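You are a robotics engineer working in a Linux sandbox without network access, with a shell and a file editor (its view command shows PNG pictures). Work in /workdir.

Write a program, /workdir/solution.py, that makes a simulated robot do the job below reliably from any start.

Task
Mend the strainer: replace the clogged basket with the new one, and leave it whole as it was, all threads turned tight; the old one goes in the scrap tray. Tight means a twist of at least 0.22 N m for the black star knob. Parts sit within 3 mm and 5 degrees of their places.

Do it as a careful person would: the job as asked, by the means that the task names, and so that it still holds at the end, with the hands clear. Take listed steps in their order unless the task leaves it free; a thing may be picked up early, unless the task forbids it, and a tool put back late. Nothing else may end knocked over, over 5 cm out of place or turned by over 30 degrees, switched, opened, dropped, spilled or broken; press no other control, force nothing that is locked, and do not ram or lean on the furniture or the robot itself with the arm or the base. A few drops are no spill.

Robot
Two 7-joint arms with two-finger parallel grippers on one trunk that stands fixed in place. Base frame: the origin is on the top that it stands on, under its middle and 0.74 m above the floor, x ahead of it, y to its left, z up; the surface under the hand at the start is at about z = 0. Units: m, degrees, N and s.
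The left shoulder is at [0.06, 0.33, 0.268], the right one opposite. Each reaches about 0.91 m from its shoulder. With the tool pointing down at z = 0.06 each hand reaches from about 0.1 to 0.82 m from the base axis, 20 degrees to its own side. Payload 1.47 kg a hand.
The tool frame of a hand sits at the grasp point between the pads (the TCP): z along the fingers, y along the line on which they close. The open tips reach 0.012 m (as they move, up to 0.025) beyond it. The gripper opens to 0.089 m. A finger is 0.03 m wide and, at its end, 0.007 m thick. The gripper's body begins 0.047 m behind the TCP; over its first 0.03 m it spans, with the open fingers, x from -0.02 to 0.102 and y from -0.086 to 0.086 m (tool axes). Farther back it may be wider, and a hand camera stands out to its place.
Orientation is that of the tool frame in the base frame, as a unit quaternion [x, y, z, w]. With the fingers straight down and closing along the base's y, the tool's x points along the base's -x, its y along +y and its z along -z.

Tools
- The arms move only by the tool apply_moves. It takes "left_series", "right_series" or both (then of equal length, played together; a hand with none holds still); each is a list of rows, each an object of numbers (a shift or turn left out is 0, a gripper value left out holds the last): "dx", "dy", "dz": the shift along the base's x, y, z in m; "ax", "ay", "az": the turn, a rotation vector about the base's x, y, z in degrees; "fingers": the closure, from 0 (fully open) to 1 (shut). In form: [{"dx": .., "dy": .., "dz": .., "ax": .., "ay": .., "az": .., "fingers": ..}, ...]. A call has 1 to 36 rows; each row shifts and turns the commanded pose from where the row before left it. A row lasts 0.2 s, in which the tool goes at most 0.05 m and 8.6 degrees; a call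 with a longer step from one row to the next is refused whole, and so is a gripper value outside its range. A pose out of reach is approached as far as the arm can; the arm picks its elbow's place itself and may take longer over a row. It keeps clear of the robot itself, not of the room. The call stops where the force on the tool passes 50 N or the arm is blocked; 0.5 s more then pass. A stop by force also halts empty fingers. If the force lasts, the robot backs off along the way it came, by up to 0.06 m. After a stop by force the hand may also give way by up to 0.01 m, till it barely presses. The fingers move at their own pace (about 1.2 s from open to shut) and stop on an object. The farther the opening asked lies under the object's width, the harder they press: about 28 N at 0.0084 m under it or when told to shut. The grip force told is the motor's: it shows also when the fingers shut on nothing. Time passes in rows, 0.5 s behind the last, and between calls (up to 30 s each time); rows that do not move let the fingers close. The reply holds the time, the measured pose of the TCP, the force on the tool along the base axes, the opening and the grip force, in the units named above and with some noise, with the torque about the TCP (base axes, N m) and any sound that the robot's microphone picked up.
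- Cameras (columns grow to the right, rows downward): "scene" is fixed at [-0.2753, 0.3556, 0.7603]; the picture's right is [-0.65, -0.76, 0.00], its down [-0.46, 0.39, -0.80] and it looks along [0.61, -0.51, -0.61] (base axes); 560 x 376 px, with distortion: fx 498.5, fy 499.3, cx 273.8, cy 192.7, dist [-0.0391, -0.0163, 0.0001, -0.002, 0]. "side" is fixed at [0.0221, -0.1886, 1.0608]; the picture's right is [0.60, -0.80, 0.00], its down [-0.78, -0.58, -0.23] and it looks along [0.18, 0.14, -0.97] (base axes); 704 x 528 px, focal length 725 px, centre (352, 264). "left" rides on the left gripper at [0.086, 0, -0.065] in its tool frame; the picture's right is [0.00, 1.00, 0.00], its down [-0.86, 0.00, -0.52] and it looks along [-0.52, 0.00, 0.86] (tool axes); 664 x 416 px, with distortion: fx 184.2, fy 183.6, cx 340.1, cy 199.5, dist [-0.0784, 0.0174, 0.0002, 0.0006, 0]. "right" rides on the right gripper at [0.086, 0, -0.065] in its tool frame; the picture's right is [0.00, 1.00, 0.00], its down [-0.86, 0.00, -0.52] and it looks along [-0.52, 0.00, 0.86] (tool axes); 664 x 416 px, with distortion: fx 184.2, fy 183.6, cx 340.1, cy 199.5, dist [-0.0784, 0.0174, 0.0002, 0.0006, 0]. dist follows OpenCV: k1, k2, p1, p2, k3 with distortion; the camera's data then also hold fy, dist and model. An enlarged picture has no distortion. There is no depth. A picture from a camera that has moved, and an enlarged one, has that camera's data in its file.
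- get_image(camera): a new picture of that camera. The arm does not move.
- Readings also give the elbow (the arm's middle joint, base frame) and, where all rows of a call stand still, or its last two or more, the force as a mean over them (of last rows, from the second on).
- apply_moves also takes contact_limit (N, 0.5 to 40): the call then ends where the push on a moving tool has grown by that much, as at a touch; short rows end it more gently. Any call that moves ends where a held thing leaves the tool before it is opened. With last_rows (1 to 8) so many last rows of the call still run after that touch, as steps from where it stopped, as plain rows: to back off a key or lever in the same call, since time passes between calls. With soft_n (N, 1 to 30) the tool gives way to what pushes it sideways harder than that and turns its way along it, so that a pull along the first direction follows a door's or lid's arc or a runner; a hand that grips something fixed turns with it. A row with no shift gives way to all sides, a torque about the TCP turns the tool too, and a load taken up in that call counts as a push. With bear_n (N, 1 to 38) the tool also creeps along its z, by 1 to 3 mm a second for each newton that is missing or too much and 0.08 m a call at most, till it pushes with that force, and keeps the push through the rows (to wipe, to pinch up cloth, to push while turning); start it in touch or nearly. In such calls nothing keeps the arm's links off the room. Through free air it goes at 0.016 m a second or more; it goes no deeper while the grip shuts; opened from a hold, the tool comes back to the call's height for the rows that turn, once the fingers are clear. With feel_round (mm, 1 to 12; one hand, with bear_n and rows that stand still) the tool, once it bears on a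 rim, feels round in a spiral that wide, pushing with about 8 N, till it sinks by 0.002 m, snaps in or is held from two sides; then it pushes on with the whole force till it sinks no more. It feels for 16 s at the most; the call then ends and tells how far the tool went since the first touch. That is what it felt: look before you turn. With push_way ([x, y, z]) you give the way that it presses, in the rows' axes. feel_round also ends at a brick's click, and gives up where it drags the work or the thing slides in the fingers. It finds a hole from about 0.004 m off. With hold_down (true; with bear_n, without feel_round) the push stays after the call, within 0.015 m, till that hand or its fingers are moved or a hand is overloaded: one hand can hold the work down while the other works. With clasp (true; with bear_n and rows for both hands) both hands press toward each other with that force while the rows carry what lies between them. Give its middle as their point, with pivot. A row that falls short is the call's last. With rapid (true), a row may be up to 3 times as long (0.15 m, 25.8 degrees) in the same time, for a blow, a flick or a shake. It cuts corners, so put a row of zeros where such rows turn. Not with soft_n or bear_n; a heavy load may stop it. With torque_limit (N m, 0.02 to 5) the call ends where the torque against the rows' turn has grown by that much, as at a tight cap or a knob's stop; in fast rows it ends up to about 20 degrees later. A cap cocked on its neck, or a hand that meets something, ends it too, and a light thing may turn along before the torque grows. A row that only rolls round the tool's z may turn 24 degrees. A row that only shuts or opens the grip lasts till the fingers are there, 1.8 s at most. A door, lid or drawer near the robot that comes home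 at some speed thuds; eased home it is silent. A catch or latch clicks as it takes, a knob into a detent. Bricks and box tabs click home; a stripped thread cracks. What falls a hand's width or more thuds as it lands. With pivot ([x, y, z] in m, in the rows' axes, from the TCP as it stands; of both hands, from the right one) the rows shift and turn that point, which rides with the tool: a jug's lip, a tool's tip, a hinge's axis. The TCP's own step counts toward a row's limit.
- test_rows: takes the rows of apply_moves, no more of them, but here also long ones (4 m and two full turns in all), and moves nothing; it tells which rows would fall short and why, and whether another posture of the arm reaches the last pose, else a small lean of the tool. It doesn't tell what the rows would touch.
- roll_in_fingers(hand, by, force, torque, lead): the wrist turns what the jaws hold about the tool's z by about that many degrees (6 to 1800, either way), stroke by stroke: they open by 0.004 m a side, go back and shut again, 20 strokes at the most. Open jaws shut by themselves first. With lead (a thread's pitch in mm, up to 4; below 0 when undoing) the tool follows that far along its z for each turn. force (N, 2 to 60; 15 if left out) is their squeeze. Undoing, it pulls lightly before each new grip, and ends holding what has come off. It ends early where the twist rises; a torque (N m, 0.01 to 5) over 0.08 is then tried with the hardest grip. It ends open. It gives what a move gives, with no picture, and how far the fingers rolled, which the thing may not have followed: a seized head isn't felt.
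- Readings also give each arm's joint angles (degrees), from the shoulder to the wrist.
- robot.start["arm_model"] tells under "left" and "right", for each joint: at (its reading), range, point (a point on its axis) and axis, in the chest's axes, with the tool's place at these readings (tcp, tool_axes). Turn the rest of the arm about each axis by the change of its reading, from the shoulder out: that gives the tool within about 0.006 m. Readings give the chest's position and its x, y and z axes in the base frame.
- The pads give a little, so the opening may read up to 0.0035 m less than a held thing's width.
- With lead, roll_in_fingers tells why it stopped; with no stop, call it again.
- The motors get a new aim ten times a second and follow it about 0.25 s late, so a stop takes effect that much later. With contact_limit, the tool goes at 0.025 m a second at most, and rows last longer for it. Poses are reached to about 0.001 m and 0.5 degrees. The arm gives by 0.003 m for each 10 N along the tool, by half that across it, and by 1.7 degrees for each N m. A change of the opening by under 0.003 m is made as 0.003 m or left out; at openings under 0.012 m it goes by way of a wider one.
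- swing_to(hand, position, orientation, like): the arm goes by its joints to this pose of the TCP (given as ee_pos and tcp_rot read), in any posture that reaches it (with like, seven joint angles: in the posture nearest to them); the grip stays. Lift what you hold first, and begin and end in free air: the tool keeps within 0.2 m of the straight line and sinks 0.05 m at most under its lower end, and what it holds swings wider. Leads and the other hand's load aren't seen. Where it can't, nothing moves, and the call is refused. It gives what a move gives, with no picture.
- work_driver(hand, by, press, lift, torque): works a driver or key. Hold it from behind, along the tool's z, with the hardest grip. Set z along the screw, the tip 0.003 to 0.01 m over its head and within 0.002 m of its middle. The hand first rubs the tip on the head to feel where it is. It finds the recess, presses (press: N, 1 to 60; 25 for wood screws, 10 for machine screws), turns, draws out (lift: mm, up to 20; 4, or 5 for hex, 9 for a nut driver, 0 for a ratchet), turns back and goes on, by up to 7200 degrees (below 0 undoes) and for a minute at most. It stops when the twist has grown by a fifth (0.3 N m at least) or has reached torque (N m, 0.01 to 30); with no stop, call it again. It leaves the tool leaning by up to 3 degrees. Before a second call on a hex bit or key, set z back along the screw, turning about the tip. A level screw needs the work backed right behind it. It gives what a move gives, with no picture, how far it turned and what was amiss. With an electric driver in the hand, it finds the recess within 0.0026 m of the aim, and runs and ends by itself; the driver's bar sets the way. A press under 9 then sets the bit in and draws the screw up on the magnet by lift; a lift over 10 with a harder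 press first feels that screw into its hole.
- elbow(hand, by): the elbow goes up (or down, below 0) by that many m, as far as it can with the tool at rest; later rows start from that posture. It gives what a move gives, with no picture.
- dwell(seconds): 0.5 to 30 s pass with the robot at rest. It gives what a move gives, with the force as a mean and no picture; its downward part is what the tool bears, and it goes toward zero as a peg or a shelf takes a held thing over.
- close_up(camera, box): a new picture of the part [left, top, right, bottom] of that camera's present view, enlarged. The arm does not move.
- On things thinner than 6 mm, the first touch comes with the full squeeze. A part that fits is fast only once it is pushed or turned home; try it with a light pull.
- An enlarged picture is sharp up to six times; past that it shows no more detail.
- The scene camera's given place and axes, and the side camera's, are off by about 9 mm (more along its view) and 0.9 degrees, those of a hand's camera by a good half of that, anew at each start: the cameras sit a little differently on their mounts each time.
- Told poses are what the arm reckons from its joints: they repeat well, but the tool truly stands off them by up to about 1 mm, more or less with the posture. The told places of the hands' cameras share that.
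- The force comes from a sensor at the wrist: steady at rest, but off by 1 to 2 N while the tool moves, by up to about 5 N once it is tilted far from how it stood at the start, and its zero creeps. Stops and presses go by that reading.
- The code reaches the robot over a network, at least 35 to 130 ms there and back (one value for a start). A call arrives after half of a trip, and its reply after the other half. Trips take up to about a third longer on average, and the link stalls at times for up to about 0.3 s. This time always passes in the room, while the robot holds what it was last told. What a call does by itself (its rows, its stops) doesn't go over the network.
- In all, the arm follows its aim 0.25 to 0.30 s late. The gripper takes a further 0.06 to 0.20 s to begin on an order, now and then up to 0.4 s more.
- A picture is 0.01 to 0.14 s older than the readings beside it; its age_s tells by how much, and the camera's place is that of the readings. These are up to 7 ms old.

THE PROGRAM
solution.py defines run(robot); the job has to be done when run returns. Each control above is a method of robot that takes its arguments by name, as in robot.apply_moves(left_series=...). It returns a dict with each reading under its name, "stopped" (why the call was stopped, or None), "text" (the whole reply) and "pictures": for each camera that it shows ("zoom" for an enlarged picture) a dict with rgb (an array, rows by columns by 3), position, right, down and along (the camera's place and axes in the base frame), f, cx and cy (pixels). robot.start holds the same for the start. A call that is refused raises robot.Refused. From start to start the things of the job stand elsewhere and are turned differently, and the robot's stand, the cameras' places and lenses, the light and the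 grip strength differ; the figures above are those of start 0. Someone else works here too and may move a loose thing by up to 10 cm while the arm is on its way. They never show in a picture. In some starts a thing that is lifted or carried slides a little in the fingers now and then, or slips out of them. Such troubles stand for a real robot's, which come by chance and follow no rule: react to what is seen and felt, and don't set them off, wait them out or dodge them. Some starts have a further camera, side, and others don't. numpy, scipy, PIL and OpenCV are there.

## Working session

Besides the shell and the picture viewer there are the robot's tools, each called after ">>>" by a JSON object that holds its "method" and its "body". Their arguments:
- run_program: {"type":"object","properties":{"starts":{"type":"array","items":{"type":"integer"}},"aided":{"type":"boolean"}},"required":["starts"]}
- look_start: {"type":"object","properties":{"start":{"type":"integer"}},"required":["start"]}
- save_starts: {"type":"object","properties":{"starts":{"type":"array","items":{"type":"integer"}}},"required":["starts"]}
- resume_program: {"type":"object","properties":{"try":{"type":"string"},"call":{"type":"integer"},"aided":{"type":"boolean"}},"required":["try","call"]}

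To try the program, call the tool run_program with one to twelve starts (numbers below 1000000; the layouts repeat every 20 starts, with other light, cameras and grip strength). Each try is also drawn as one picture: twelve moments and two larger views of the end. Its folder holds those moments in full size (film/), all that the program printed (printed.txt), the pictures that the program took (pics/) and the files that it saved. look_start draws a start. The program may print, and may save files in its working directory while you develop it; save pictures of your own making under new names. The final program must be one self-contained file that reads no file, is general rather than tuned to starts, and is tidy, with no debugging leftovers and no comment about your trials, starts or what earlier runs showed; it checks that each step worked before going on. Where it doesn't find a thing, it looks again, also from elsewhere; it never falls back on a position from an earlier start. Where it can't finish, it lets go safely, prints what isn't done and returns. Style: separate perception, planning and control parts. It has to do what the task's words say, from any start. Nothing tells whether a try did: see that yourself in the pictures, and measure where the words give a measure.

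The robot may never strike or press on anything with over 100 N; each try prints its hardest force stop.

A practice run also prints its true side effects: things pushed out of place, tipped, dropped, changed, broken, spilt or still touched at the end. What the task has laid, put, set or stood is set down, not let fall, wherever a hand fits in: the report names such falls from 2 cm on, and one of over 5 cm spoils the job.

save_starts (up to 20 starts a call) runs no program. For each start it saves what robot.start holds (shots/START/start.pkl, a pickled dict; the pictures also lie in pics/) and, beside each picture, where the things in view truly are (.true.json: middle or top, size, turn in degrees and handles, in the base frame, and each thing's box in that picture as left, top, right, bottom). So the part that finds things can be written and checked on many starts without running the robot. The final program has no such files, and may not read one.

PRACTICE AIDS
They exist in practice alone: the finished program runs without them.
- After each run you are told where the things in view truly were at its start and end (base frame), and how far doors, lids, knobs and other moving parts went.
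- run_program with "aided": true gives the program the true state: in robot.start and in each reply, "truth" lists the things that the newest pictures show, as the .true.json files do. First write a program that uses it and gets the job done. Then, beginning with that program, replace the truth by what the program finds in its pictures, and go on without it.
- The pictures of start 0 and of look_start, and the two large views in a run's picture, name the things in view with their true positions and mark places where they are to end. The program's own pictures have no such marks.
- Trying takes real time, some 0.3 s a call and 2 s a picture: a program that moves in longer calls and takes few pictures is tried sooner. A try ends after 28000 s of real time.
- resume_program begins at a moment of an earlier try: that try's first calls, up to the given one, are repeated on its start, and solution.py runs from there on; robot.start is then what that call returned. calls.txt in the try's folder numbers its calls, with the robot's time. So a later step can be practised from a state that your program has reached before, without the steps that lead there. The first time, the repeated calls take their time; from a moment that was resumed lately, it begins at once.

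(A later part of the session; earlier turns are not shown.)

```bash
cd /workdir && cat src/5_job.py
```

```text
# ----------------------------------------------------------------------------------------------
# Control: the steps of the work, each with its checks
# ----------------------------------------------------------------------------------------------

STRAINER_SPOTTED, PART_SPOTTED, CALIBRATED = 0.17, 0.38, 0.45
SEEN_IN_HAND, SEEN_BETWEEN_FINGERS = 0.27, 0.2
WORK_CENTRE = np.array([0.35, 0.0, 0.0])
ATTEMPTS = 14
DEEPEST_SEAT = 0.03
INSPECTION_TWISTS = ((-70, 70), (135, 0, -135))
SNUG_TORQUE, TIGHT_TORQUE = 0.1, 0.22
THREAD_TURN = (THREAD_START - KNOBS[0].seat[2]) / THREAD_PITCH * 360


class Worker:
    def __init__(self, robot):
        self.arms = {side: Arm(robot, side) for side in SHOULDERS}
        self.views = [arm.first_view for arm in self.arms.values()]
        self.arm, self.main, self.scene = self.arms['right'], None, None
        self.missing, self.strokes, self.false_alarms = [], {}, Counter()

    # Getting about

    def planner(self):
        return Planner(self.scene.ground, self.scene.things(self.arm.load), self.arm.side)

    def fly(self, choices, gap=None, then=()):
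        """Goes to a clear height over the first choice that the arm can reach, and gives it."""
        arm, planner = self.arm, self.planner()
        start = arm.tool
        points = loaded_points(arm.load, arm.held) if arm.load else np.vstack(
            [hand_points(round(width, 3)) for width in (arm.gap, gap or arm.gap)])
        for _, tool in cheapest_first((cost + effort(start, tool), tool) for cost, tool in choices)[:16]:
            for lift, flight in planner.routes(start, tool, points):
                if arm.reaches([*lift, *flight, tool, *then]):
                    try:
                        arm.follow([lift, flight], gap)
                    except Halted:
                        self.scene.ground.bumps.append(tool)
                        raise
                    return tool
        return None

    def approach(self, choices, gap=None, then=()):
        """Like fly, but a contorted arm is first straightened if it has some way to go."""
        if choices and self.arm.contorted:
            way = min(cost + effort(self.arm.tool, tool) for cost, tool in choices) - least_cost(choices)
            if way > 0.06:
                self.go_home()
        return self.fly(choices, gap, then)

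    def go_home(self):
        if self.fly(swing_starts(self.arm.side, self.arm.tool)):
            self.arm.swing_home()

    def engage(self, side):
        """Lets this arm take over from the other."""
        if self.arm.side != side:
            self.go_home()
            self.arm.swing_to_rest()
            self.arm = self.arms[side]
            self.arm.swing_home()
        if not self.arm.calibrated:
            self.calibrate()

    def back_off(self):
        """Eases an empty hand and rises a little, or failing that draws towards the arm's own side."""
        arm = self.arm
        if not arm.load:
            with suppress(Setback):
                arm.set_gap(arm.gap + 0.02)
        for way in (UP, unit(home_pose(arm.side).p - arm.tool.p))[int(arm.tool.p[2] > LOOKOUT_HEIGHT - 0.01):]:
            with suppress(Setback):
                arm.follow([[arm.tool.shifted(0.05 * way)]])
                return

    def keep_trying(self, step, *arguments):
        """Repeats a step till it tells that it is done, searching for whatever gets lost."""
        last = None
        for _ in range(ATTEMPTS):
            try:
                while self.missing:
                    self.search(self.missing[-1])
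                    self.missing.pop()
                if step(*arguments):
                    return
            except Setback as setback:
                last = setback
                if isinstance(setback, Lost):
                    self.note_loss(setback.part)
                self.back_off()
        raise Trouble(last or 'it was tried too often')

    def note_loss(self, part):
        if part is self.arm.load:
            self.scene.poses[part] = upright(self.arm.tool.p * (1 - UP))
            self.arm.release(0.02)
        if part not in self.missing:
            self.missing.append(part)

    # Looking

    def survey(self):
        for arm in sorted(self.arms.values(), key=lambda arm: abs(arm.tool.p[1])):
            arm.swing_home()
        self.scene = Scene(self.spot_strainer())
        self.map_table()
        self.main = choose_main_side(self.scene)
        self.arm = self.arms[self.main]
        next(arm for arm in self.arms.values() if arm is not self.arm).swing_to_rest()
        self.scene.set_site(self.calibrate())
        self.map_table()
        for part in (TRAY, NEW_BASKET):
            if part not in self.scene.poses:
                self.search(part)
        return True

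    def spot_strainer(self):
        for angle, share in ((0, 1), (110, 0.85), (-220, 0.5)):
            for arm in self.arms.values():
                if angle:
                    arm.play(roll_rows(angle))
                self.views.append(arm.view())
            found = candidates('strainer', self.views, WORK_CENTRE, 0.6)
            if found and found[0][0] > share * STRAINER_SPOTTED:
                return found[0][1]
        raise Trouble('the strainer is nowhere to be seen')

    def map_table(self):
        scene = self.scene
        for arm in self.arms.values():
            arm.lens.table_colour = table_colour([view for view in self.views if view.lens is arm.lens], scene.site)
        for part in (TRAY, NEW_BASKET):
            found = candidates(part.kind, self.views, scene.site.p, 0.6, scene.things(part))
            if found and found[0][0] > PART_SPOTTED:
                scene.poses[part] = found[0][1]
        scene.ground = Ground(self.views, scene.site, scene.things())

    def calibrate(self):
        """Looks at the strainer from three sides; gives its pose as this arm's camera has it."""
        arm, site, parts = self.arm, self.scene.site, self.scene.showing()
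        for twists in ((-110, 0, 110), (130, 20, -90)):
            views = []
            for twist in twists:
                if self.approach(self.planner().lookouts(site.p, twist)):
                    self.views.append(arm.view())
                    views.append(arm.zoom(site(strainer_shape(parts).edges[:, :3]), 0.025))
            if len(views) > 1:
                score, site = calibrate(views, site, parts)
                if score > CALIBRATED:
                    arm.calibrated = True
                    return site
        raise Trouble('the strainer could not be measured')

    def zoom_on(self, part, pose, margin):
        return self.arm.zoom(pose(shape_of(part.kind).edges[:, :3]), margin)

    def in_the_way(self, part):
        """What may hide the part from the camera."""
        arm = self.arm
        load = [(shape_of(arm.load.kind), arm.tool @ arm.held)] if arm.load not in (None, part) else []
        return self.scene.things(part, arm.load) + load

    def look(self, part, reach=0.012, least=SEEN):
        """Measures the part where it is thought to be; one that is hard to make out gets more credit."""
        pose = self.scene.poses[part]
        score, pose = measure_resting(part.kind, pose, [self.zoom_on(part, pose, reach + 0.005)],
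                                      self.in_the_way(part), reach)
        if score < least * 0.6 ** self.false_alarms[part]:
            raise Lost(part)
        if score > SEEN:
            self.scene.poses[part] = pose

    def look_at_load(self):
        """Measures how the load sits in the fingers, and tells whether that could be seen."""
        arm, part = self.arm, self.arm.load
        score, held = measure_held(part.kind, arm.held, self.zoom_on(part, arm.tool @ arm.held, 0.012),
                                   self.in_the_way(part))
        if score > SEEN_IN_HAND:
            arm.held = held
        return score > SEEN_IN_HAND

    def look_out_over(self, point, twist):
        """Brings the camera over a point, and tells whether it got there."""
        try:
            return self.approach(self.planner().lookouts(point, twist)) is not None
        except Halted:
            self.back_off()
            return False

    def close_looks(self, spot, margin, twists):
        """Enlarged views of a spot from several sides."""
        return [self.arm.zoom(spot[None], margin) for twist in twists if self.look_out_over(spot, twist)]

    def right_way_round(self, basket, pose):
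        """A basket looks much the same either way round, so the camera looks into its ends."""
        ways = [pose, pose @ Pose(basket.height * UP, turn([0, 180, 0]))]
        hollows = []
        for way in ways:
            mouth = way @ Pose(basket.height * UP)
            point, azimuth = mouth.p + 0.09 * way.axis * (1 - UP), self.planner().azimuth(mouth.p)
            twist = heading(way.axis) - azimuth if lying(way) else 0
            seen = way.tilt < 120 and self.look_out_over(point, twist)
            hollows.append(seen and hollowness(mouth, self.arm.zoom(mouth.p[None], 0.04), self.in_the_way(basket)))
        return ways[np.argmax(hollows)]

    def search(self, part):
        """Takes the first clear sighting of a part, or else the best faint one."""
        scene = self.scene
        last = scene.poses.get(part)
        score, pose = GLIMPSED, None
        for sighting in self.sightings(part, (last or scene.site).p * (1 - UP)):
            score, pose = best_fit([(score, pose), sighting])
            if score > SEEN:
                break
        if pose is None:
            raise Trouble(f'the {part.name} is nowhere to be seen')
        if score <= SEEN or last and np.linalg.norm(pose.p - last.p) < 0.005:
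            self.false_alarms[part] += 1
        scene.poses[part] = self.right_way_round(part, pose) if part is NEW_BASKET else pose
        scene.ground.clear(scene.things(self.arm.load))

    def sightings(self, part, centre):
        """Looks at one place after another where the part may be, the likeliest first: (likeness, pose)."""
        scene, shape, others, inspected = self.scene, shape_of(part.kind), self.in_the_way(part), []
        if part.seat and level_distance(centre, scene.seat(part).p) < 0.05:
            views = self.close_looks(scene.seat(part)(shape.middle), shape.reach + 0.02, INSPECTION_TWISTS[0])
            if views:
                yield identify_seated(part.kind, scene.seat(part), views, others)
        for number, (point, twist) in enumerate(search_lookouts(centre)):
            leads = scene.hiding_places() if number == 3 and part.seat else []
            if self.look_out_over(point, twist):
                view = self.arm.view()
                spots = newcomers(view, scene.ground, others + robot_body(self.arm.side), point, 0.55)[:2] + [
                    pose.p for score, pose in candidates(part.kind, [view], point, 0.45, others)[:2]
                    if score > PART_SPOTTED and number]
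                leads += [(spot, 0.02 + shape.reach / 2) for spot in spots]
            for spot, reach in leads:
                before = sum(level_distance(spot, other) < 0.025 for other in inspected)
                if before < len(INSPECTION_TWISTS):
                    inspected.append(spot)
                    middle = spot + shape.reach / 2 * UP
                    views = self.close_looks(middle, shape.reach + reach, INSPECTION_TWISTS[before])
                    if views:
                        yield identify(part.kind, spot, reach, views, others)

    # Taking and setting down

    def fetch(self, part, goal):
        scene = self.scene
        sides = [self.main] if scene.on_strainer(part) else list(SHOULDERS)
        looked_from = None
        self.draw_clear(part)
        for _ in range(6):
            side, choices = choose_grips(scene, part, goal, sides, self.arm.side)
            self.engage(side)
            tool = self.approach(choices, open_gap(part, scene.poses[part]))
            if tool is None:
                sides.remove(side)
                if not sides:
                    raise Setback(f'the {part.name} is out of reach')
            elif looked_from and level_distance(tool.p, looked_from.p) < 0.015:
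                self.take(part, tool, grip_width(part, scene.poses[part]))
                self.arm.load, self.arm.held = part, squared_in_hand(part, scene.poses[part], self.arm.tool)
                return
            else:
                self.look(part)
                looked_from = tool
        raise Setback(f'the {part.name} would not keep still')

    def draw_clear(self, part):
        """If a part is hemmed in, pinches it wherever the fingers fit and draws it a little way over the table."""
        for _, side, tool, width, shift in choose_drags(self.scene, part, self.arm.side)[:4]:
            self.engage(side)
            arm = self.arm
            if self.approach([(0, tool)], opening_for(width), [tool.shifted(shift)]):
                self.take(part, tool, width)
                arm.follow([[tool.raised(DRAG_LIFT)]])
                arm.feel_to(arm.tool.shifted(shift), 8)
                arm.feel_to(arm.tool.raised(-DRAG_LIFT), 5)
                arm.release(opening_for(width))
                self.scene.poses[part] = self.scene.poses[part].shifted((arm.tool.p - tool.p) * (1 - UP))
                return

    def take(self, part, tool, width):
        """Goes down round the part, makes sure that it is still there, and shuts the fingers."""
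        arm = self.arm
        arm.feel_to(tool, 8)
        self.look(part, 0.004, SEEN_BETWEEN_FINGERS)
        if arm.tool.p[2] > tool.p[2] + 0.005:
            self.scene.ground.bumps.append(tool)
            raise Setback(f'the hand met something on its way to the {part.name}')
        arm.set_gap(0)
        if abs(arm.gap - width) > 0.007:
            raise Lost(part)
        self.false_alarms[part] = 0
        self.scene.felt_home.discard(part)
        self.scene.holds[part].append(arm.tool)

    def set_down(self, goal):
        """Lowers the load on to the goal, still gripped; tells whether this grip allowed that."""
        arm, part = self.arm, self.arm.load
        if not self.approach(goal.direct_placings(arm.side, arm.held)):
            return False
        if isinstance(goal, TrayGoal):
            self.look(TRAY)
        if not self.look_at_load() and not isinstance(goal, TableGoal):
            return False
        tool = self.approach(goal.direct_placings(arm.side, arm.held))
        if tool is None:
            return False
        wanted = tool @ arm.held
        if not arm.feel_to(tool.raised(-0.004), 5) and arm.tool.p[2] < tool.p[2] - 0.0025:
            arm.feel_to(tool.raised(-0.025), 4)
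        if isinstance(goal, SeatGoal) and goal.slack < arm.tool.p[2] - tool.p[2] < DEEPEST_SEAT:
            arm.feel_round()
        if arm.tool.p[2] > tool.p[2] + goal.slack:
            self.look_at_load()
            if (arm.tool @ arm.held).p[2] > wanted.p[2] + goal.slack:
                goal.note_miss(tool, wanted.p)
                raise Setback(f'the {part.name} would not go down into its place')
        self.scene.poses[part] = wanted if not standing(wanted) else upright(wanted.p, wanted.yaw)
        return True

    def let_go(self, part):
        """Opens the fingers, rises, and makes sure that the part stands where it was put."""
        self.scene.holds[part].append(self.arm.tool)
        self.arm.release(opening_for(self.arm.gap + 0.002))
        self.approach([(0, self.arm.tool)])
        if not standing(self.scene.poses[part]):
            raise Lost(part)
        self.look(part, 0.006)

    def advance(self, part, goal):
        """Does the next thing that brings the part to its goal; tells whether it is there."""
        if not self.arm.load:
            if goal.reached():
                return True
            if part in KNOBS and self.scene.on_strainer(part):
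                self.unscrew(part)
            else:
                self.fetch(part, goal)
        if goal.wants_new_grip() or not self.set_down(goal):
            if not self.set_down(TableGoal(self.scene, part, goal.sides, goal.stopovers)):
                raise Setback(f'there is no free place for the {part.name}')
            goal.stopovers.append(self.scene.poses[part].p)
        elif isinstance(goal, SeatGoal):
            if isinstance(goal, StudGoal):
                self.run_down(part)
            self.scene.felt_home.add(part)
        self.let_go(part)
        return False

    # Turning the knobs

    def take_knob(self, knob, to_tighten):
        """Grips a knob on its stud, at the start of a stroke."""
        scene = self.scene
        for looked in (False, True):
            pose = scene.poses[knob]
            if level_distance(pose.p, scene.seat(knob).p) < 0.004:
                pose = upright(scene.seat(knob).at_height(pose.p[2]).p, pose.yaw)
            planner = Planner(scene.ground, scene.things(strainer=False), self.main)
            for _, low, span in planner.strokes(knob, pose)[:8]:
                sweep = [grip_pose(knob, pose, yaw) for yaw in low + np.arange(0, span + 1, 60)]
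                sweep = sweep[::-1] if to_tighten else sweep
                if self.approach([(0, sweep[0])], open_gap(knob, pose), sweep):
                    self.strokes[knob] = (low, span)
                    break
            else:
                raise Setback(f'the hand has no room to turn the {knob.name}')
            if not looked:
                self.look(knob, 0.006)
        self.take(knob, sweep[0], knob.grip_width)
        scene.poses[knob] = pose

    def unscrew(self, knob):
        """Turns the knob, stroke by stroke, till it comes off at a light pull."""
        self.engage(self.main)
        arm = self.arm
        self.take_knob(knob, to_tighten=False)
        span, position = self.strokes[knob][1], grip_pose(knob, self.scene.poses[knob], 0).p
        for _ in range(int(1.6 * THREAD_TURN / span)):
            position = position + span / 360 * THREAD_PITCH * UP
            arm.play([*roll_rows(span, span / 360 * THREAD_PITCH), STILL, STILL])
            weight = arm.reading('wrist_force')[2]
            arm.play([{'dz': 0.003}, STILL, STILL, STILL])
            if weight - arm.reading('wrist_force')[2] < 3:
                if not arm.feel_to(arm.tool.raised(0.006), 6):
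                    arm.load, arm.held = knob, grip_pose(knob, Pose(), 0).inverse()
                    return
            arm.play([{'dz': -0.003}])
            arm.regrip(-span, position)
        raise Setback(f'the {knob.name} would not come off')

    def run_down(self, knob):
        """Turns the gripped knob down its stud, stroke by stroke, till it is snug."""
        arm, (low, span) = self.arm, self.strokes[knob]
        seat, turned = self.scene.seat(knob), 0
        arm.load = None
        arm.play([{'dz': -0.001}])
        for _ in range(int(1.6 * THREAD_TURN / span)):
            stroke = (arm.tool.yaw - low + 30) % 360 - 30
            snug = arm.play(roll_rows(-stroke, -stroke / 360 * THREAD_PITCH), torque_limit=SNUG_TORQUE)
            left = (arm.tool.yaw - low + 30) % 360 - 30
            turned += stroke - left
            if snug and turned > 0.8 * THREAD_TURN:
                self.scene.poses[knob] = upright(seat.p, arm.tool.yaw)
                return
            foot = seat.raised(max(THREAD_TURN - turned, 0) / 360 * THREAD_PITCH)
            arm.regrip(60 * ((span - left + 6) // 60), grip_pose(knob, foot, 0).p)
        raise Lost(knob)

    def tighten(self, knob):
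        """Turns a snug knob on in small steps; tells whether the twist grew to the torque wanted."""
        arm = self.arm
        self.take_knob(knob, to_tighten=True)
        left, twists, tight = self.strokes[knob][1], [0.0] * 8, False
        while left > 0 and not tight:
            step = 4 if max(twists[-3:]) > SNUG_TORQUE else 8
            arm.play([*roll_rows(-step), STILL, STILL])
            left -= step
            twists.append(arm.reading('torque')[2])
            tight = np.mean(twists[-3:]) > 1.6 * TIGHT_TORQUE or np.mean(twists[-8:]) > 1.2 * TIGHT_TORQUE
        self.scene.poses[knob] = upright(self.scene.seat(knob).p, arm.tool.yaw)
        self.let_go(knob)
        return tight and self.scene.seated(knob)

    # The steps of the job

    def take_off(self, part):
        self.keep_trying(self.advance, part, TableGoal(self.scene, part, [self.main]))

    def scrap(self, part):
        self.keep_trying(self.advance, part, TrayGoal(self.scene, part))

    def put_on(self, part):
        goal = (StudGoal(self.scene, part, self.main, sum(self.strokes[part])) if part in KNOBS
                else SeatGoal(self.scene, part, self.main))
        self.keep_trying(self.advance, part, goal)

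    def make_tight(self, knob):
        self.keep_trying(self.tighten, knob)

    def withdraw(self):
        """Sets down whatever is still held, on a free place or else straight below, and takes the hand away."""
        arm = self.arm
        if arm.load:
            with suppress(Setback, Trouble):
                self.set_down(TableGoal(self.scene, arm.load, []))
            with suppress(Setback, Trouble):
                arm.feel_to(arm.tool.at_height(finger_tip(arm.gap)), 5)
            arm.load = None
        if self.main:
            with suppress(Setback, Trouble):
                self.back_off()
                self.go_home()


# ----------------------------------------------------------------------------------------------
# The job
# ----------------------------------------------------------------------------------------------

def run(robot):
    worker = Worker(robot)
    steps_left = [('look over the table', partial(worker.keep_trying, worker.survey))]
    for words, step, parts in (('take the {} off', worker.take_off, (*KNOBS, BAR, BELL, PLUG)),
                               ('put the {} in the scrap tray', worker.scrap, (OLD_BASKET,)),
                               ('put the {} in its place', worker.put_on, (NEW_BASKET, PLUG, BELL, BAR, *KNOBS)),
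                               ('tighten the {}', worker.make_tight, KNOBS)):
        steps_left += [(words.format(part.name), partial(step, part)) for part in parts]
    try:
        while steps_left:
            steps_left[0][1]()
            steps_left.pop(0)
        print('The strainer is mended, and the clogged basket is in the scrap tray.')
    except (Trouble, Setback, robot.Refused) as trouble:
        print(f'Stopped: {trouble}. Not done: {"; ".join(words for words, _ in steps_left)}.')
    worker.withdraw()
```

```bash
cd /workdir && cat src/2c_views.py src/2e_measure.py
```

```text
# ----------------------------------------------------------------------------------------------
# Perception: pictures, and matching shapes to them
# ----------------------------------------------------------------------------------------------

EDGE_NOISE = 0.0015
UNSEEN_COLOUR = 0.6
NO_SHIFT = np.zeros((1, 3))


def ramp(value, low, high):
    return np.clip((value - low) / (high - low), 0, 1)


class Lens:
    """What is known of a hand camera: the error of its mount, and the table's colour in it."""

    def __init__(self):
        self.mount = Pose()
        self.table_colour = None


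class View:
    """A picture from a hand camera, with the hand as it stood in it."""

    def __init__(self, picture, lens, tool, gap, shrink=1.0):
        self.source = (picture, lens, tool, gap)
        self.lens, self.tool = lens, tool
        self.hand = hand_shape(round(gap, 3))
        axes = np.column_stack([picture['right'], picture['down'], picture['along']])
        self.told = Pose(picture['position'], Rotation.from_matrix(axes).as_matrix())
        full = np.asarray(picture['rgb'], np.float32)
        self.size = np.round(np.array(full.shape[1::-1]) / shrink).astype(int)
        self.rgb = cv2.resize(full, self.size, interpolation=cv2.INTER_AREA)
        scale = self.size / np.array(full.shape[1::-1])
        self.focal = np.array([picture['f'], picture.get('fy', picture['f'])]) * scale
        self.centre = np.array([picture['cx'], picture['cy']]) * scale - 0.5
        self.distortion = picture.get('dist', np.zeros(5))

    @property
    def camera(self):
        return self.told @ self.lens.mount

    def coarse(self, point, resolution):
        """The same view with pixels of at least that size (m) at the point."""
        return View(*self.source, shrink=max(1.0, resolution / self.pixel_size(point)))

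    def pixel_size(self, point):
        return max(self.camera.inverse()(point)[2], 0.02) / self.focal[0]

    def project(self, points, camera=None):
        local = (camera or self.camera).inverse()(points)
        depth = np.maximum(local[..., 2], 1e-3)
        x, y = local[..., 0] / depth, local[..., 1] / depth
        k1, k2, p1, p2, k3 = self.distortion
        r2 = np.minimum(x * x + y * y, 6.0)
        gain = 1 + r2 * (k1 + r2 * (k2 + r2 * k3))
        bent = [x * gain + 2 * p1 * x * y + p2 * (r2 + 2 * x * x),
                y * gain + p1 * (r2 + 2 * y * y) + 2 * p2 * x * y]
        return np.stack(bent, axis=-1) * self.focal + self.centre

    def inside(self, pixels):
        return np.all((pixels >= 1) & (pixels <= self.size - 2), axis=-1)

    def read(self, image, pixels, *layer):
        """The image's values at these pixels; zero outside it."""
        u, v = np.moveaxis(np.clip(np.rint(pixels), 0, self.size - 1).astype(int), -1, 0)
        return image[(v, u) + layer] * self.inside(pixels)

    def shows(self, points, others=()):
        """Whether each point is in the picture and hidden neither by the hand nor by others."""
        clear = self.inside(self.project(points))
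        for shape, pose in [(self.hand, self.tool), *others]:
            into = pose.inverse()
            clear &= ~shape.hides(into(points), into(self.camera.p))
        return clear

    @cached_property
    def tones(self):
        """Logarithmic colour, in which an edge counts alike in light and in shade."""
        return np.log(cv2.GaussianBlur(self.rgb, (0, 0), 0.7) + 15)

    @cached_property
    def slopes(self):
        """The strength of the edge at each pixel, and its doubled direction scaled by that."""
        gx, gy = (cv2.Sobel(self.tones, cv2.CV_32F, *order) / 8 for order in ((1, 0), (0, 1)))
        xx, yy, xy = (np.mean(pair, axis=2) for pair in (gx * gx, gy * gy, gx * gy))
        return np.dstack([xx + yy, xx - yy, 2 * xy])

    @cached_property
    def grain(self):
        return max(np.sqrt(np.percentile(self.slopes[..., 0], 30)), 0.002)

    @cached_property
    def edge_field(self):
        return cv2.GaussianBlur(self.slopes[..., 1:] / (self.slopes[..., :1] + (3 * self.grain) ** 2), (0, 0), 0.8)

    @cached_property
    def shades(self):
        """Colour relative to the table's."""
        table = self.lens.table_colour
        if table is None:
            table = np.median(self.rgb[:self.size[1] // 2], axis=(0, 1))
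        return (cv2.GaussianBlur(self.rgb, (0, 0), 0.8) + 4) / (table + 4)

    @cached_property
    def colours(self):
        """For each colour, from 0 to 1, how well each pixel agrees with it."""
        r, g, b = np.moveaxis(self.shades, -1, 0)
        plain = ramp(self.shades.max(axis=2) / self.shades.min(axis=2), 1.55, 1.25)
        rough = np.sqrt(cv2.GaussianBlur(self.slopes[..., 0], (0, 0), 1.5)) / self.grain
        black = ramp((r + g + b) / 3, 0.8, 0.6) * ramp(np.maximum(b / r, r / g), 1.7, 1.4)
        maps = {ANY: np.ones_like(r),
                HOLE: np.ones_like(r),
                BLACK: black,
                SHEEN: np.maximum(black, 0.75 * plain),
                GREY: plain * ramp(g, 0.3, 0.5),
                BRIGHT: plain * ramp(g, 0.5, 0.8),
                SMOOTH: ramp(rough, 8, 3),
                MESH: plain * ramp(rough, 1.5, 3.5),
                BROWN: ramp(r / b, 1.05, 1.3) * ramp(g, 0.95, 0.75),
                RED: ramp(r / g, 1.25, 1.6),
                YELLOW: ramp(g / b, 1.3, 1.8) * ramp(r / g, 1.6, 1.35),
                BLUE: ramp(b / r, 1.2, 1.5)}
        return np.dstack([maps[colour] for colour in sorted(maps)])


def edge_samples(shape, pose, view, others, count):
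    """The shape's edge points in sight (its own frame), and their normals in the picture."""
    points, directions = shape.visible_edges(pose.inverse()(view.camera.p), count)
    clear = view.shows(pose(points), others)
    points, directions = points[clear], directions[clear]
    along = unit(view.project(pose(points + 1e-4 * directions)) - view.project(pose(points)))
    return points, along[:, ::-1] * [1, -1]


def edge_agreement(shape, pose, view, shifts, others, count):
    """How well the picture agrees with each edge point at each shift, and the points' doubled directions."""
    points, normals = edge_samples(shape, pose, view, others, count)
    directions = np.column_stack([normals[:, 0] ** 2 - normals[:, 1] ** 2, 2 * normals[:, 0] * normals[:, 1]])
    pixels = view.project(pose(points) + shifts[:, None])
    return sum(view.read(view.edge_field, pixels, k) * directions[:, k] for k in (0, 1)), directions


def likeness(shape, pose, view, shifts, others=(), count=80):
    """How well the picture shows the shape at each shift from the pose: about 0 to 1."""
    agreement, directions = edge_agreement(shape, pose, view, shifts, others, count)
    if len(directions) < count / 4:
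        return np.zeros(len(shifts))
    edges = agreement.sum(axis=1) / max(len(directions), 0.6 * count)
    spots, colours, share = shape.visible_faces(pose.inverse()(view.camera.p), count // 3)
    clear = view.shows(pose(spots), others)
    if not clear.any():
        return edges * UNSEEN_COLOUR
    pixels = view.project(pose(spots[clear]) + shifts[:, None])
    trust = ramp(share * clear.mean(), 0, 0.1)
    return edges * (trust * view.read(view.colours, pixels, colours[clear]).mean(axis=1) + (1 - trust) * UNSEEN_COLOUR)


def nearest_edges(view, pixels, normals, span):
    """Along each normal, the offset of the best edge within the span (pixels), and its weight."""
    steps = np.arange(-np.ceil(span) - 2, np.ceil(span) + 2.1, 0.5)
    lines = pixels[:, None] + steps[:, None] * normals[:, None]
    tones = 0
    for side in (-1.5, 0, 1.5):
        spots = (lines + side * normals[:, None, ::-1] * [1, -1]).astype(np.float32)
        tones = tones + cv2.remap(view.tones, spots, None, cv2.INTER_LINEAR, borderMode=cv2.BORDER_REPLICATE) / 3
    slope = np.sqrt(np.mean((tones[:, 2:] - tones[:, :-2]) ** 2, axis=2))
    before, here, after = slope[:, :-2], slope[:, 1:-1], slope[:, 2:]
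    strength = here ** 2 / (here ** 2 + (3 * view.grain) ** 2)
    merit = (here >= before) * (here > after) * strength * here ** 0.3 * np.exp(-(steps[2:-2] / span) ** 2)
    best = (np.arange(len(pixels)), merit.argmax(axis=1))
    peak = 0.25 * (after - before)[best] / np.maximum((2 * here - before - after)[best], 1e-9)
    return steps[2:-2][best[1]] + np.clip(peak, -0.25, 0.25), strength[best] * (merit[best] > 0)


def nudged(pose, change, centre=(0, 0, 0)):
    """The pose shifted by change[:3] and turned by change[3:] about a point, all in its own frame."""
    rotation = turn(change[3:])
    return pose @ Pose(change[:3] + centre - rotation @ centre, rotation)


def fit_edges(shape, views, posed, doubts, spans, others=(), count=240):
    """Finds the unknowns with which the shape's edges fall on those of the pictures.

    posed(unknowns, view) gives the poses of the shape and of the camera. The unknowns are
    expected to be zero within doubts. The edges are sought within the spans (m), one after another.
    """
    scaled = np.zeros(len(doubts))
    for span in spans:
        matches = []
        for view in views:
            pose, camera = posed(scaled * doubts, view)
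            apparent = view.camera @ camera.inverse() @ pose
            points, normals = edge_samples(shape, apparent, view, others, count)
            if len(points):
                size = view.pixel_size(apparent(shape.middle))
                pixels = view.project(apparent(points))
                offsets, weights = nearest_edges(view, pixels, normals, max(span / size, 1.5))
                matches.append((view, points, normals, pixels + offsets[:, None] * normals, weights, size))
        if not matches:
            break

        def misses(values):
            rows = []
            for view, points, normals, targets, _, size in matches:
                pose, camera = posed(values * doubts, view)
                rows.append(size * np.sum((view.project(pose(points), camera) - targets) * normals, axis=1))
            return np.concatenate(rows)

        for _ in range(3):
            miss = misses(scaled)
            slope = np.column_stack([misses(scaled + 1e-2 * step) - miss for step in np.eye(len(doubts))]) / 1e-2
            weights = np.concatenate([match[4] for match in matches]) / (1 + (2.5 * miss / span) ** 2) / EDGE_NOISE ** 2
            scaled -= np.linalg.solve(slope.T @ (slope * weights[:, None]) + np.eye(len(doubts)),
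                                      slope.T @ (weights * miss) + scaled)
    return scaled * doubts


# ----------------------------------------------------------------------------------------------
# Perception: measuring a thing from near by
# ----------------------------------------------------------------------------------------------

HINTED, GLIMPSED, SEEN, PLAIN = 0.2, 0.27, 0.4, 0.5
FIT_SPANS = (0.003, 0.002, 0.0015, 0.001, 0.001)
PROPPED_TILTS = (15, 40, 65, 90, 115, 140, 165)
DARK_MOUTH, SMOOTH_FLOOR = 0.33, 0.026


def fitted(shape, pose, views, frame, doubts, others):
    """The likeness and the pose after a fit in which the thing may shift and turn in a frame."""
    def moved(change):
        return nudged(frame, change) @ frame.inverse() @ pose

    change = fit_edges(shape, views, lambda values, view: (moved(values), view.camera), np.array(doubts),
                       FIT_SPANS, others)
    views = [view.coarse(frame.p, 0.0005) for view in views]
    return best_of(shape, moved(change), views, NO_SHIFT, others, 300)


def measure_resting(kind, pose, views, others, reach, askew=False):
    """The likeness and the true pose of a thing that lies about as posed; if asked, it may sit askew."""
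    shape = shape_of(kind)
    frame = Pose(pose(shape.middle))
    level = pose.tilt < 5 or pose.tilt > 175
    yaws = [0] if level and kind in ROUND_KINDS else steps(30 if level else 12, 6)
    coarse = [view.coarse(frame.p, search_resolution(shape) * 0.7) for view in views]
    pose = best_fit(best_shift(shape, frame @ upright(0 * UP, yaw) @ frame.inverse() @ pose, coarse, reach, others)
                    for yaw in yaws)[1]
    shifts = lattice(steps(reach, 0.0008), steps(reach, 0.0008), [0])
    pose = best_of(shape, pose, [view.coarse(frame.p, 0.0008) for view in views], shifts, others, 400)[1]
    rise, tilt = (0.003, 6) if askew else (3e-4, 0.01) if level else (0.001, 4)
    return fitted(shape, pose, views, Pose(pose(shape.middle)), [0.004, 0.004, rise, tilt, tilt, 6], others)


def overlaps(shape, pose, others):
    """Whether the shape would take up room that other things are known to fill."""
    points = pose(shape.faces[spread(shape.faces[:, 7], 100)[0], :3])
    return any(other.contains(place.inverse()(points)).mean() > 0.12 for other, place in others)


def outlined(shape, pose, views, others):
    """Whether the shape's edges show in every direction; a straight rim mimics them in one alone."""
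    weakest = []
    for view in views:
        agreement, directions = edge_agreement(shape, pose, view.coarse(pose.p, 0.0005), NO_SHIFT, others, 300)
        weights = np.maximum(directions @ CIRCLE[::3, :2].T, 0)
        weakest.append((agreement[0] @ weights / (weights.sum(axis=0) + 1)).min())
    return np.mean(weakest) > 0.02


def boss_end_on(fit, views, others):
    """A lying bell fits nearly as well either way round, so its boss alone decides."""
    body, boss = (Shape(solid) for solid in shape_of('bell').solids)
    reverse = measure_resting('bell', fit[1] @ Pose(0.088 * UP, turn([0, 180, 0])), views, others, 0.012)
    views = [view.coarse(fit[1].p, 0.0008) for view in views]
    return max(fit, reverse, key=lambda way: best_shift(boss, way[1], views, 0.006, [(body, way[1]), *others])[0])


def likeliest_rest(kind, tilts, spot, reach, views, others, askew=False):
    """The likeness and the pose of a thing that rests at one of these tilts within reach of a spot on its floor.

    Of poses that fit alike, the one that accounts for more of the edges is taken.
    """
    shape = shape_of(kind)

    def merit(fit):
        return (fit[0] - 0.25) * sum(shape.apparent_length(fit[1].inverse()(view.camera.p)) for view in views)

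    coarse = [view.coarse(spot, search_resolution(shape) * 0.7) for view in views]
    found = [best_shift(shape, pose.shifted(spot), coarse, reach, others) for pose in rests(kind, tilts)]
    found = [fit for fit in found if not overlaps(shape, fit[1], others)]
    fits = [measure_resting(kind, pose, views, others, shape.reach / 4, askew) for pose in distinct(shape, found, 5)]
    fits = [fit for fit in fits if outlined(shape, fit[1], views, others) and not overlaps(shape, fit[1], others)]
    return max(fits, key=merit, default=(0, Pose(spot)))


def identify(kind, spot, reach, views, others):
    """The likeness and the pose of a thing near a spot: standing, lying or, if that fits far better, propped up."""
    shape = shape_of(kind)
    fit = likeliest_rest(kind, (0, *FALLEN_TILTS.get(kind, ())), spot, reach, views, others)
    if HINTED < fit[0] < PLAIN:
        spot = fit[1](shape.middle) * (1 - UP) + spot * UP
        tilts = PROPPED_TILTS[:2] if kind == 'bar' else PROPPED_TILTS
        propped = likeliest_rest(kind, tilts, spot, shape.reach / 2, views, others, askew=True)
        if propped[0] > max(fit[0] + 0.13, SEEN):
            fit = propped
    return (fit[0], boss_end_on(fit, views, others)[1]) if kind == 'bell' and fit[1].tilt > 45 else fit


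def identify_seated(kind, seat, views, others):
    """The likeness and the pose of a part that has fallen back into its seat, or nearly."""
    fits = [measure_resting(kind, seat, views, others, 0.002)]
    if fits[0][0] < PLAIN:
        fits += [measure_resting(kind, seat.raised(height), views, others, 0.012, askew=True)
                 for height in (0, 0.007, 0.014, 0.024)]
    return best_fit(fits)


def measure_held(kind, held, view, others):
    """The likeness and the true pose (tool frame) of a thing that may have slid in the fingers.

    Of the poses that fit about equally well, the one that has slid and tipped the least is taken.
    """
    shape, tool = shape_of(kind), view.tool
    frame = tool @ Pose([0, 0, PAD_MIDDLE])
    coarse = view.coarse(tool.p, 0.0007)
    slides = lattice([0], [0], np.arange(-0.02, 0.008, 0.0007))
    fits = []
    for pitches, shifts, spare, weight in (([0], NO_SHIFT, 1, 1.0), ([0], slides, 1, 0.95),
                                           (steps(18, 3), slides, 6, 0.85)):
        trials = []
        for pitch, spin in product(pitches, steps(30, 10)[1:] if kind == 'knob' else [0]):
            pose = frame @ Pose(R=turn([0, pitch, 0])) @ frame.inverse() @ tool @ held @ upright(0 * UP, spin)
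            scores = likeness(shape, pose, coarse, shifts, others, 160) * (1 - abs(pitch) / 150)
            trials.append((scores.max(), pose.shifted(shifts[scores.argmax()])))
        doubts = [0.001, 5e-4, 0.002, 0.3, 0.4 * spare, 3 if kind == 'knob' else 0.5]
        score, pose = fitted(shape, best_fit(trials)[1], [view], frame, doubts, others)
        fits.append((weight * score, score, tool.inverse() @ pose))
    return best_fit(fits)[1:]


def hollowness(end, view, others):
    """Above 0 where a basket's end looks open, below 0 where it looks closed, and 0 where it can't be seen.

    The mouth of a lying basket is dark; that of a standing one shows the edge of its floor.
    """
    spots = lattice(steps(0.017, 0.001), steps(0.017, 0.001), [0])
    spots = spots[np.linalg.norm(spots, axis=1) < 0.017]
    spots = spots[view.shows(end(spots), others)]
    if len(spots) < 450 or end.axis @ unit(view.camera.p - end.p) < 0.25:
        return 0.0
    view = view.coarse(end.p, 0.0005)
    pixels = view.project(end(spots))
    if end.tilt > 45:
        return DARK_MOUTH - np.percentile(view.read(view.shades.max(axis=2), pixels), 15)
    tones = view.read(view.tones.mean(axis=2), pixels)
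    shading = np.column_stack([spots[:, 0] ** i * spots[:, 1] ** j for i in range(3) for j in range(3 - i)])
    return np.std(tones - shading @ np.linalg.lstsq(shading, tones, rcond=None)[0]) - SMOOTH_FLOOR


class Scene:
    """What is known of the workplace: the strainer's site, the parts' poses and the ground.

    felt_home has the parts that the hand has felt go all the way down into their seats,
    and holds has the tool poses in which each part was taken or let go.
    """

    def __init__(self, site):
        self.ground = None
        self.poses, self.felt_home, self.holds = {}, set(), defaultdict(list)
        self.set_site(site)

    def set_site(self, site):
        self.site = site
        self.poses.update({part: self.seat(part) for part in (OLD_BASKET, PLUG, BELL, BAR, *KNOBS)})

    def seat(self, part):
        return self.site @ Pose(part.seat)

    def seated(self, part):
        pose, seat = self.poses[part], self.seat(part)
        return level_distance(pose.p, seat.p) < 0.0045 and abs(pose.p[2] - seat.p[2]) < 0.0025 and pose.tilt < 4

    def on_strainer(self, part):
        x, y, z = self.site.inverse()(self.poses[part].p)
        return abs(x) < 0.1 and abs(y) < 0.06 and z > 0.025 and self.poses[part].tilt < 20

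    def showing(self):
        """The parts that are to be seen on the strainer."""
        mounted = [part for part in self.poses if self.on_strainer(part)]
        return tuple(part for part in mounted if BELL not in mounted or part in (BELL, BAR, *KNOBS))

    def things(self, *but, strainer=True):
        """(shape, pose) pairs of all that is known, but for these parts."""
        parts = [part for part in self.poses if part not in but and (strainer or not self.on_strainer(part))]
        return [(strainer_shape(()), self.site)] * strainer + [
            (shape_of('tray walls' if part is TRAY else part.kind), self.poses[part]) for part in parts]

    def over_tray(self, points, margin=0.0):
        offsets = np.abs(self.poses[TRAY].inverse()(points)[..., :2])
        return np.all(offsets < np.array(TRAY_SIZE[:2]) / 2 + margin, axis=-1)

    def hiding_places(self):
        """(spot, reach) for the floors other than the table's on which a part may have landed."""
        return [(self.site(BASE_SIZE[2] * UP), BASE_SIZE[0] / 2)] + [
            (pose(TRAY_FLOOR * UP), TRAY_SIZE[0] / 2) for part, pose in self.poses.items() if part is TRAY]
```

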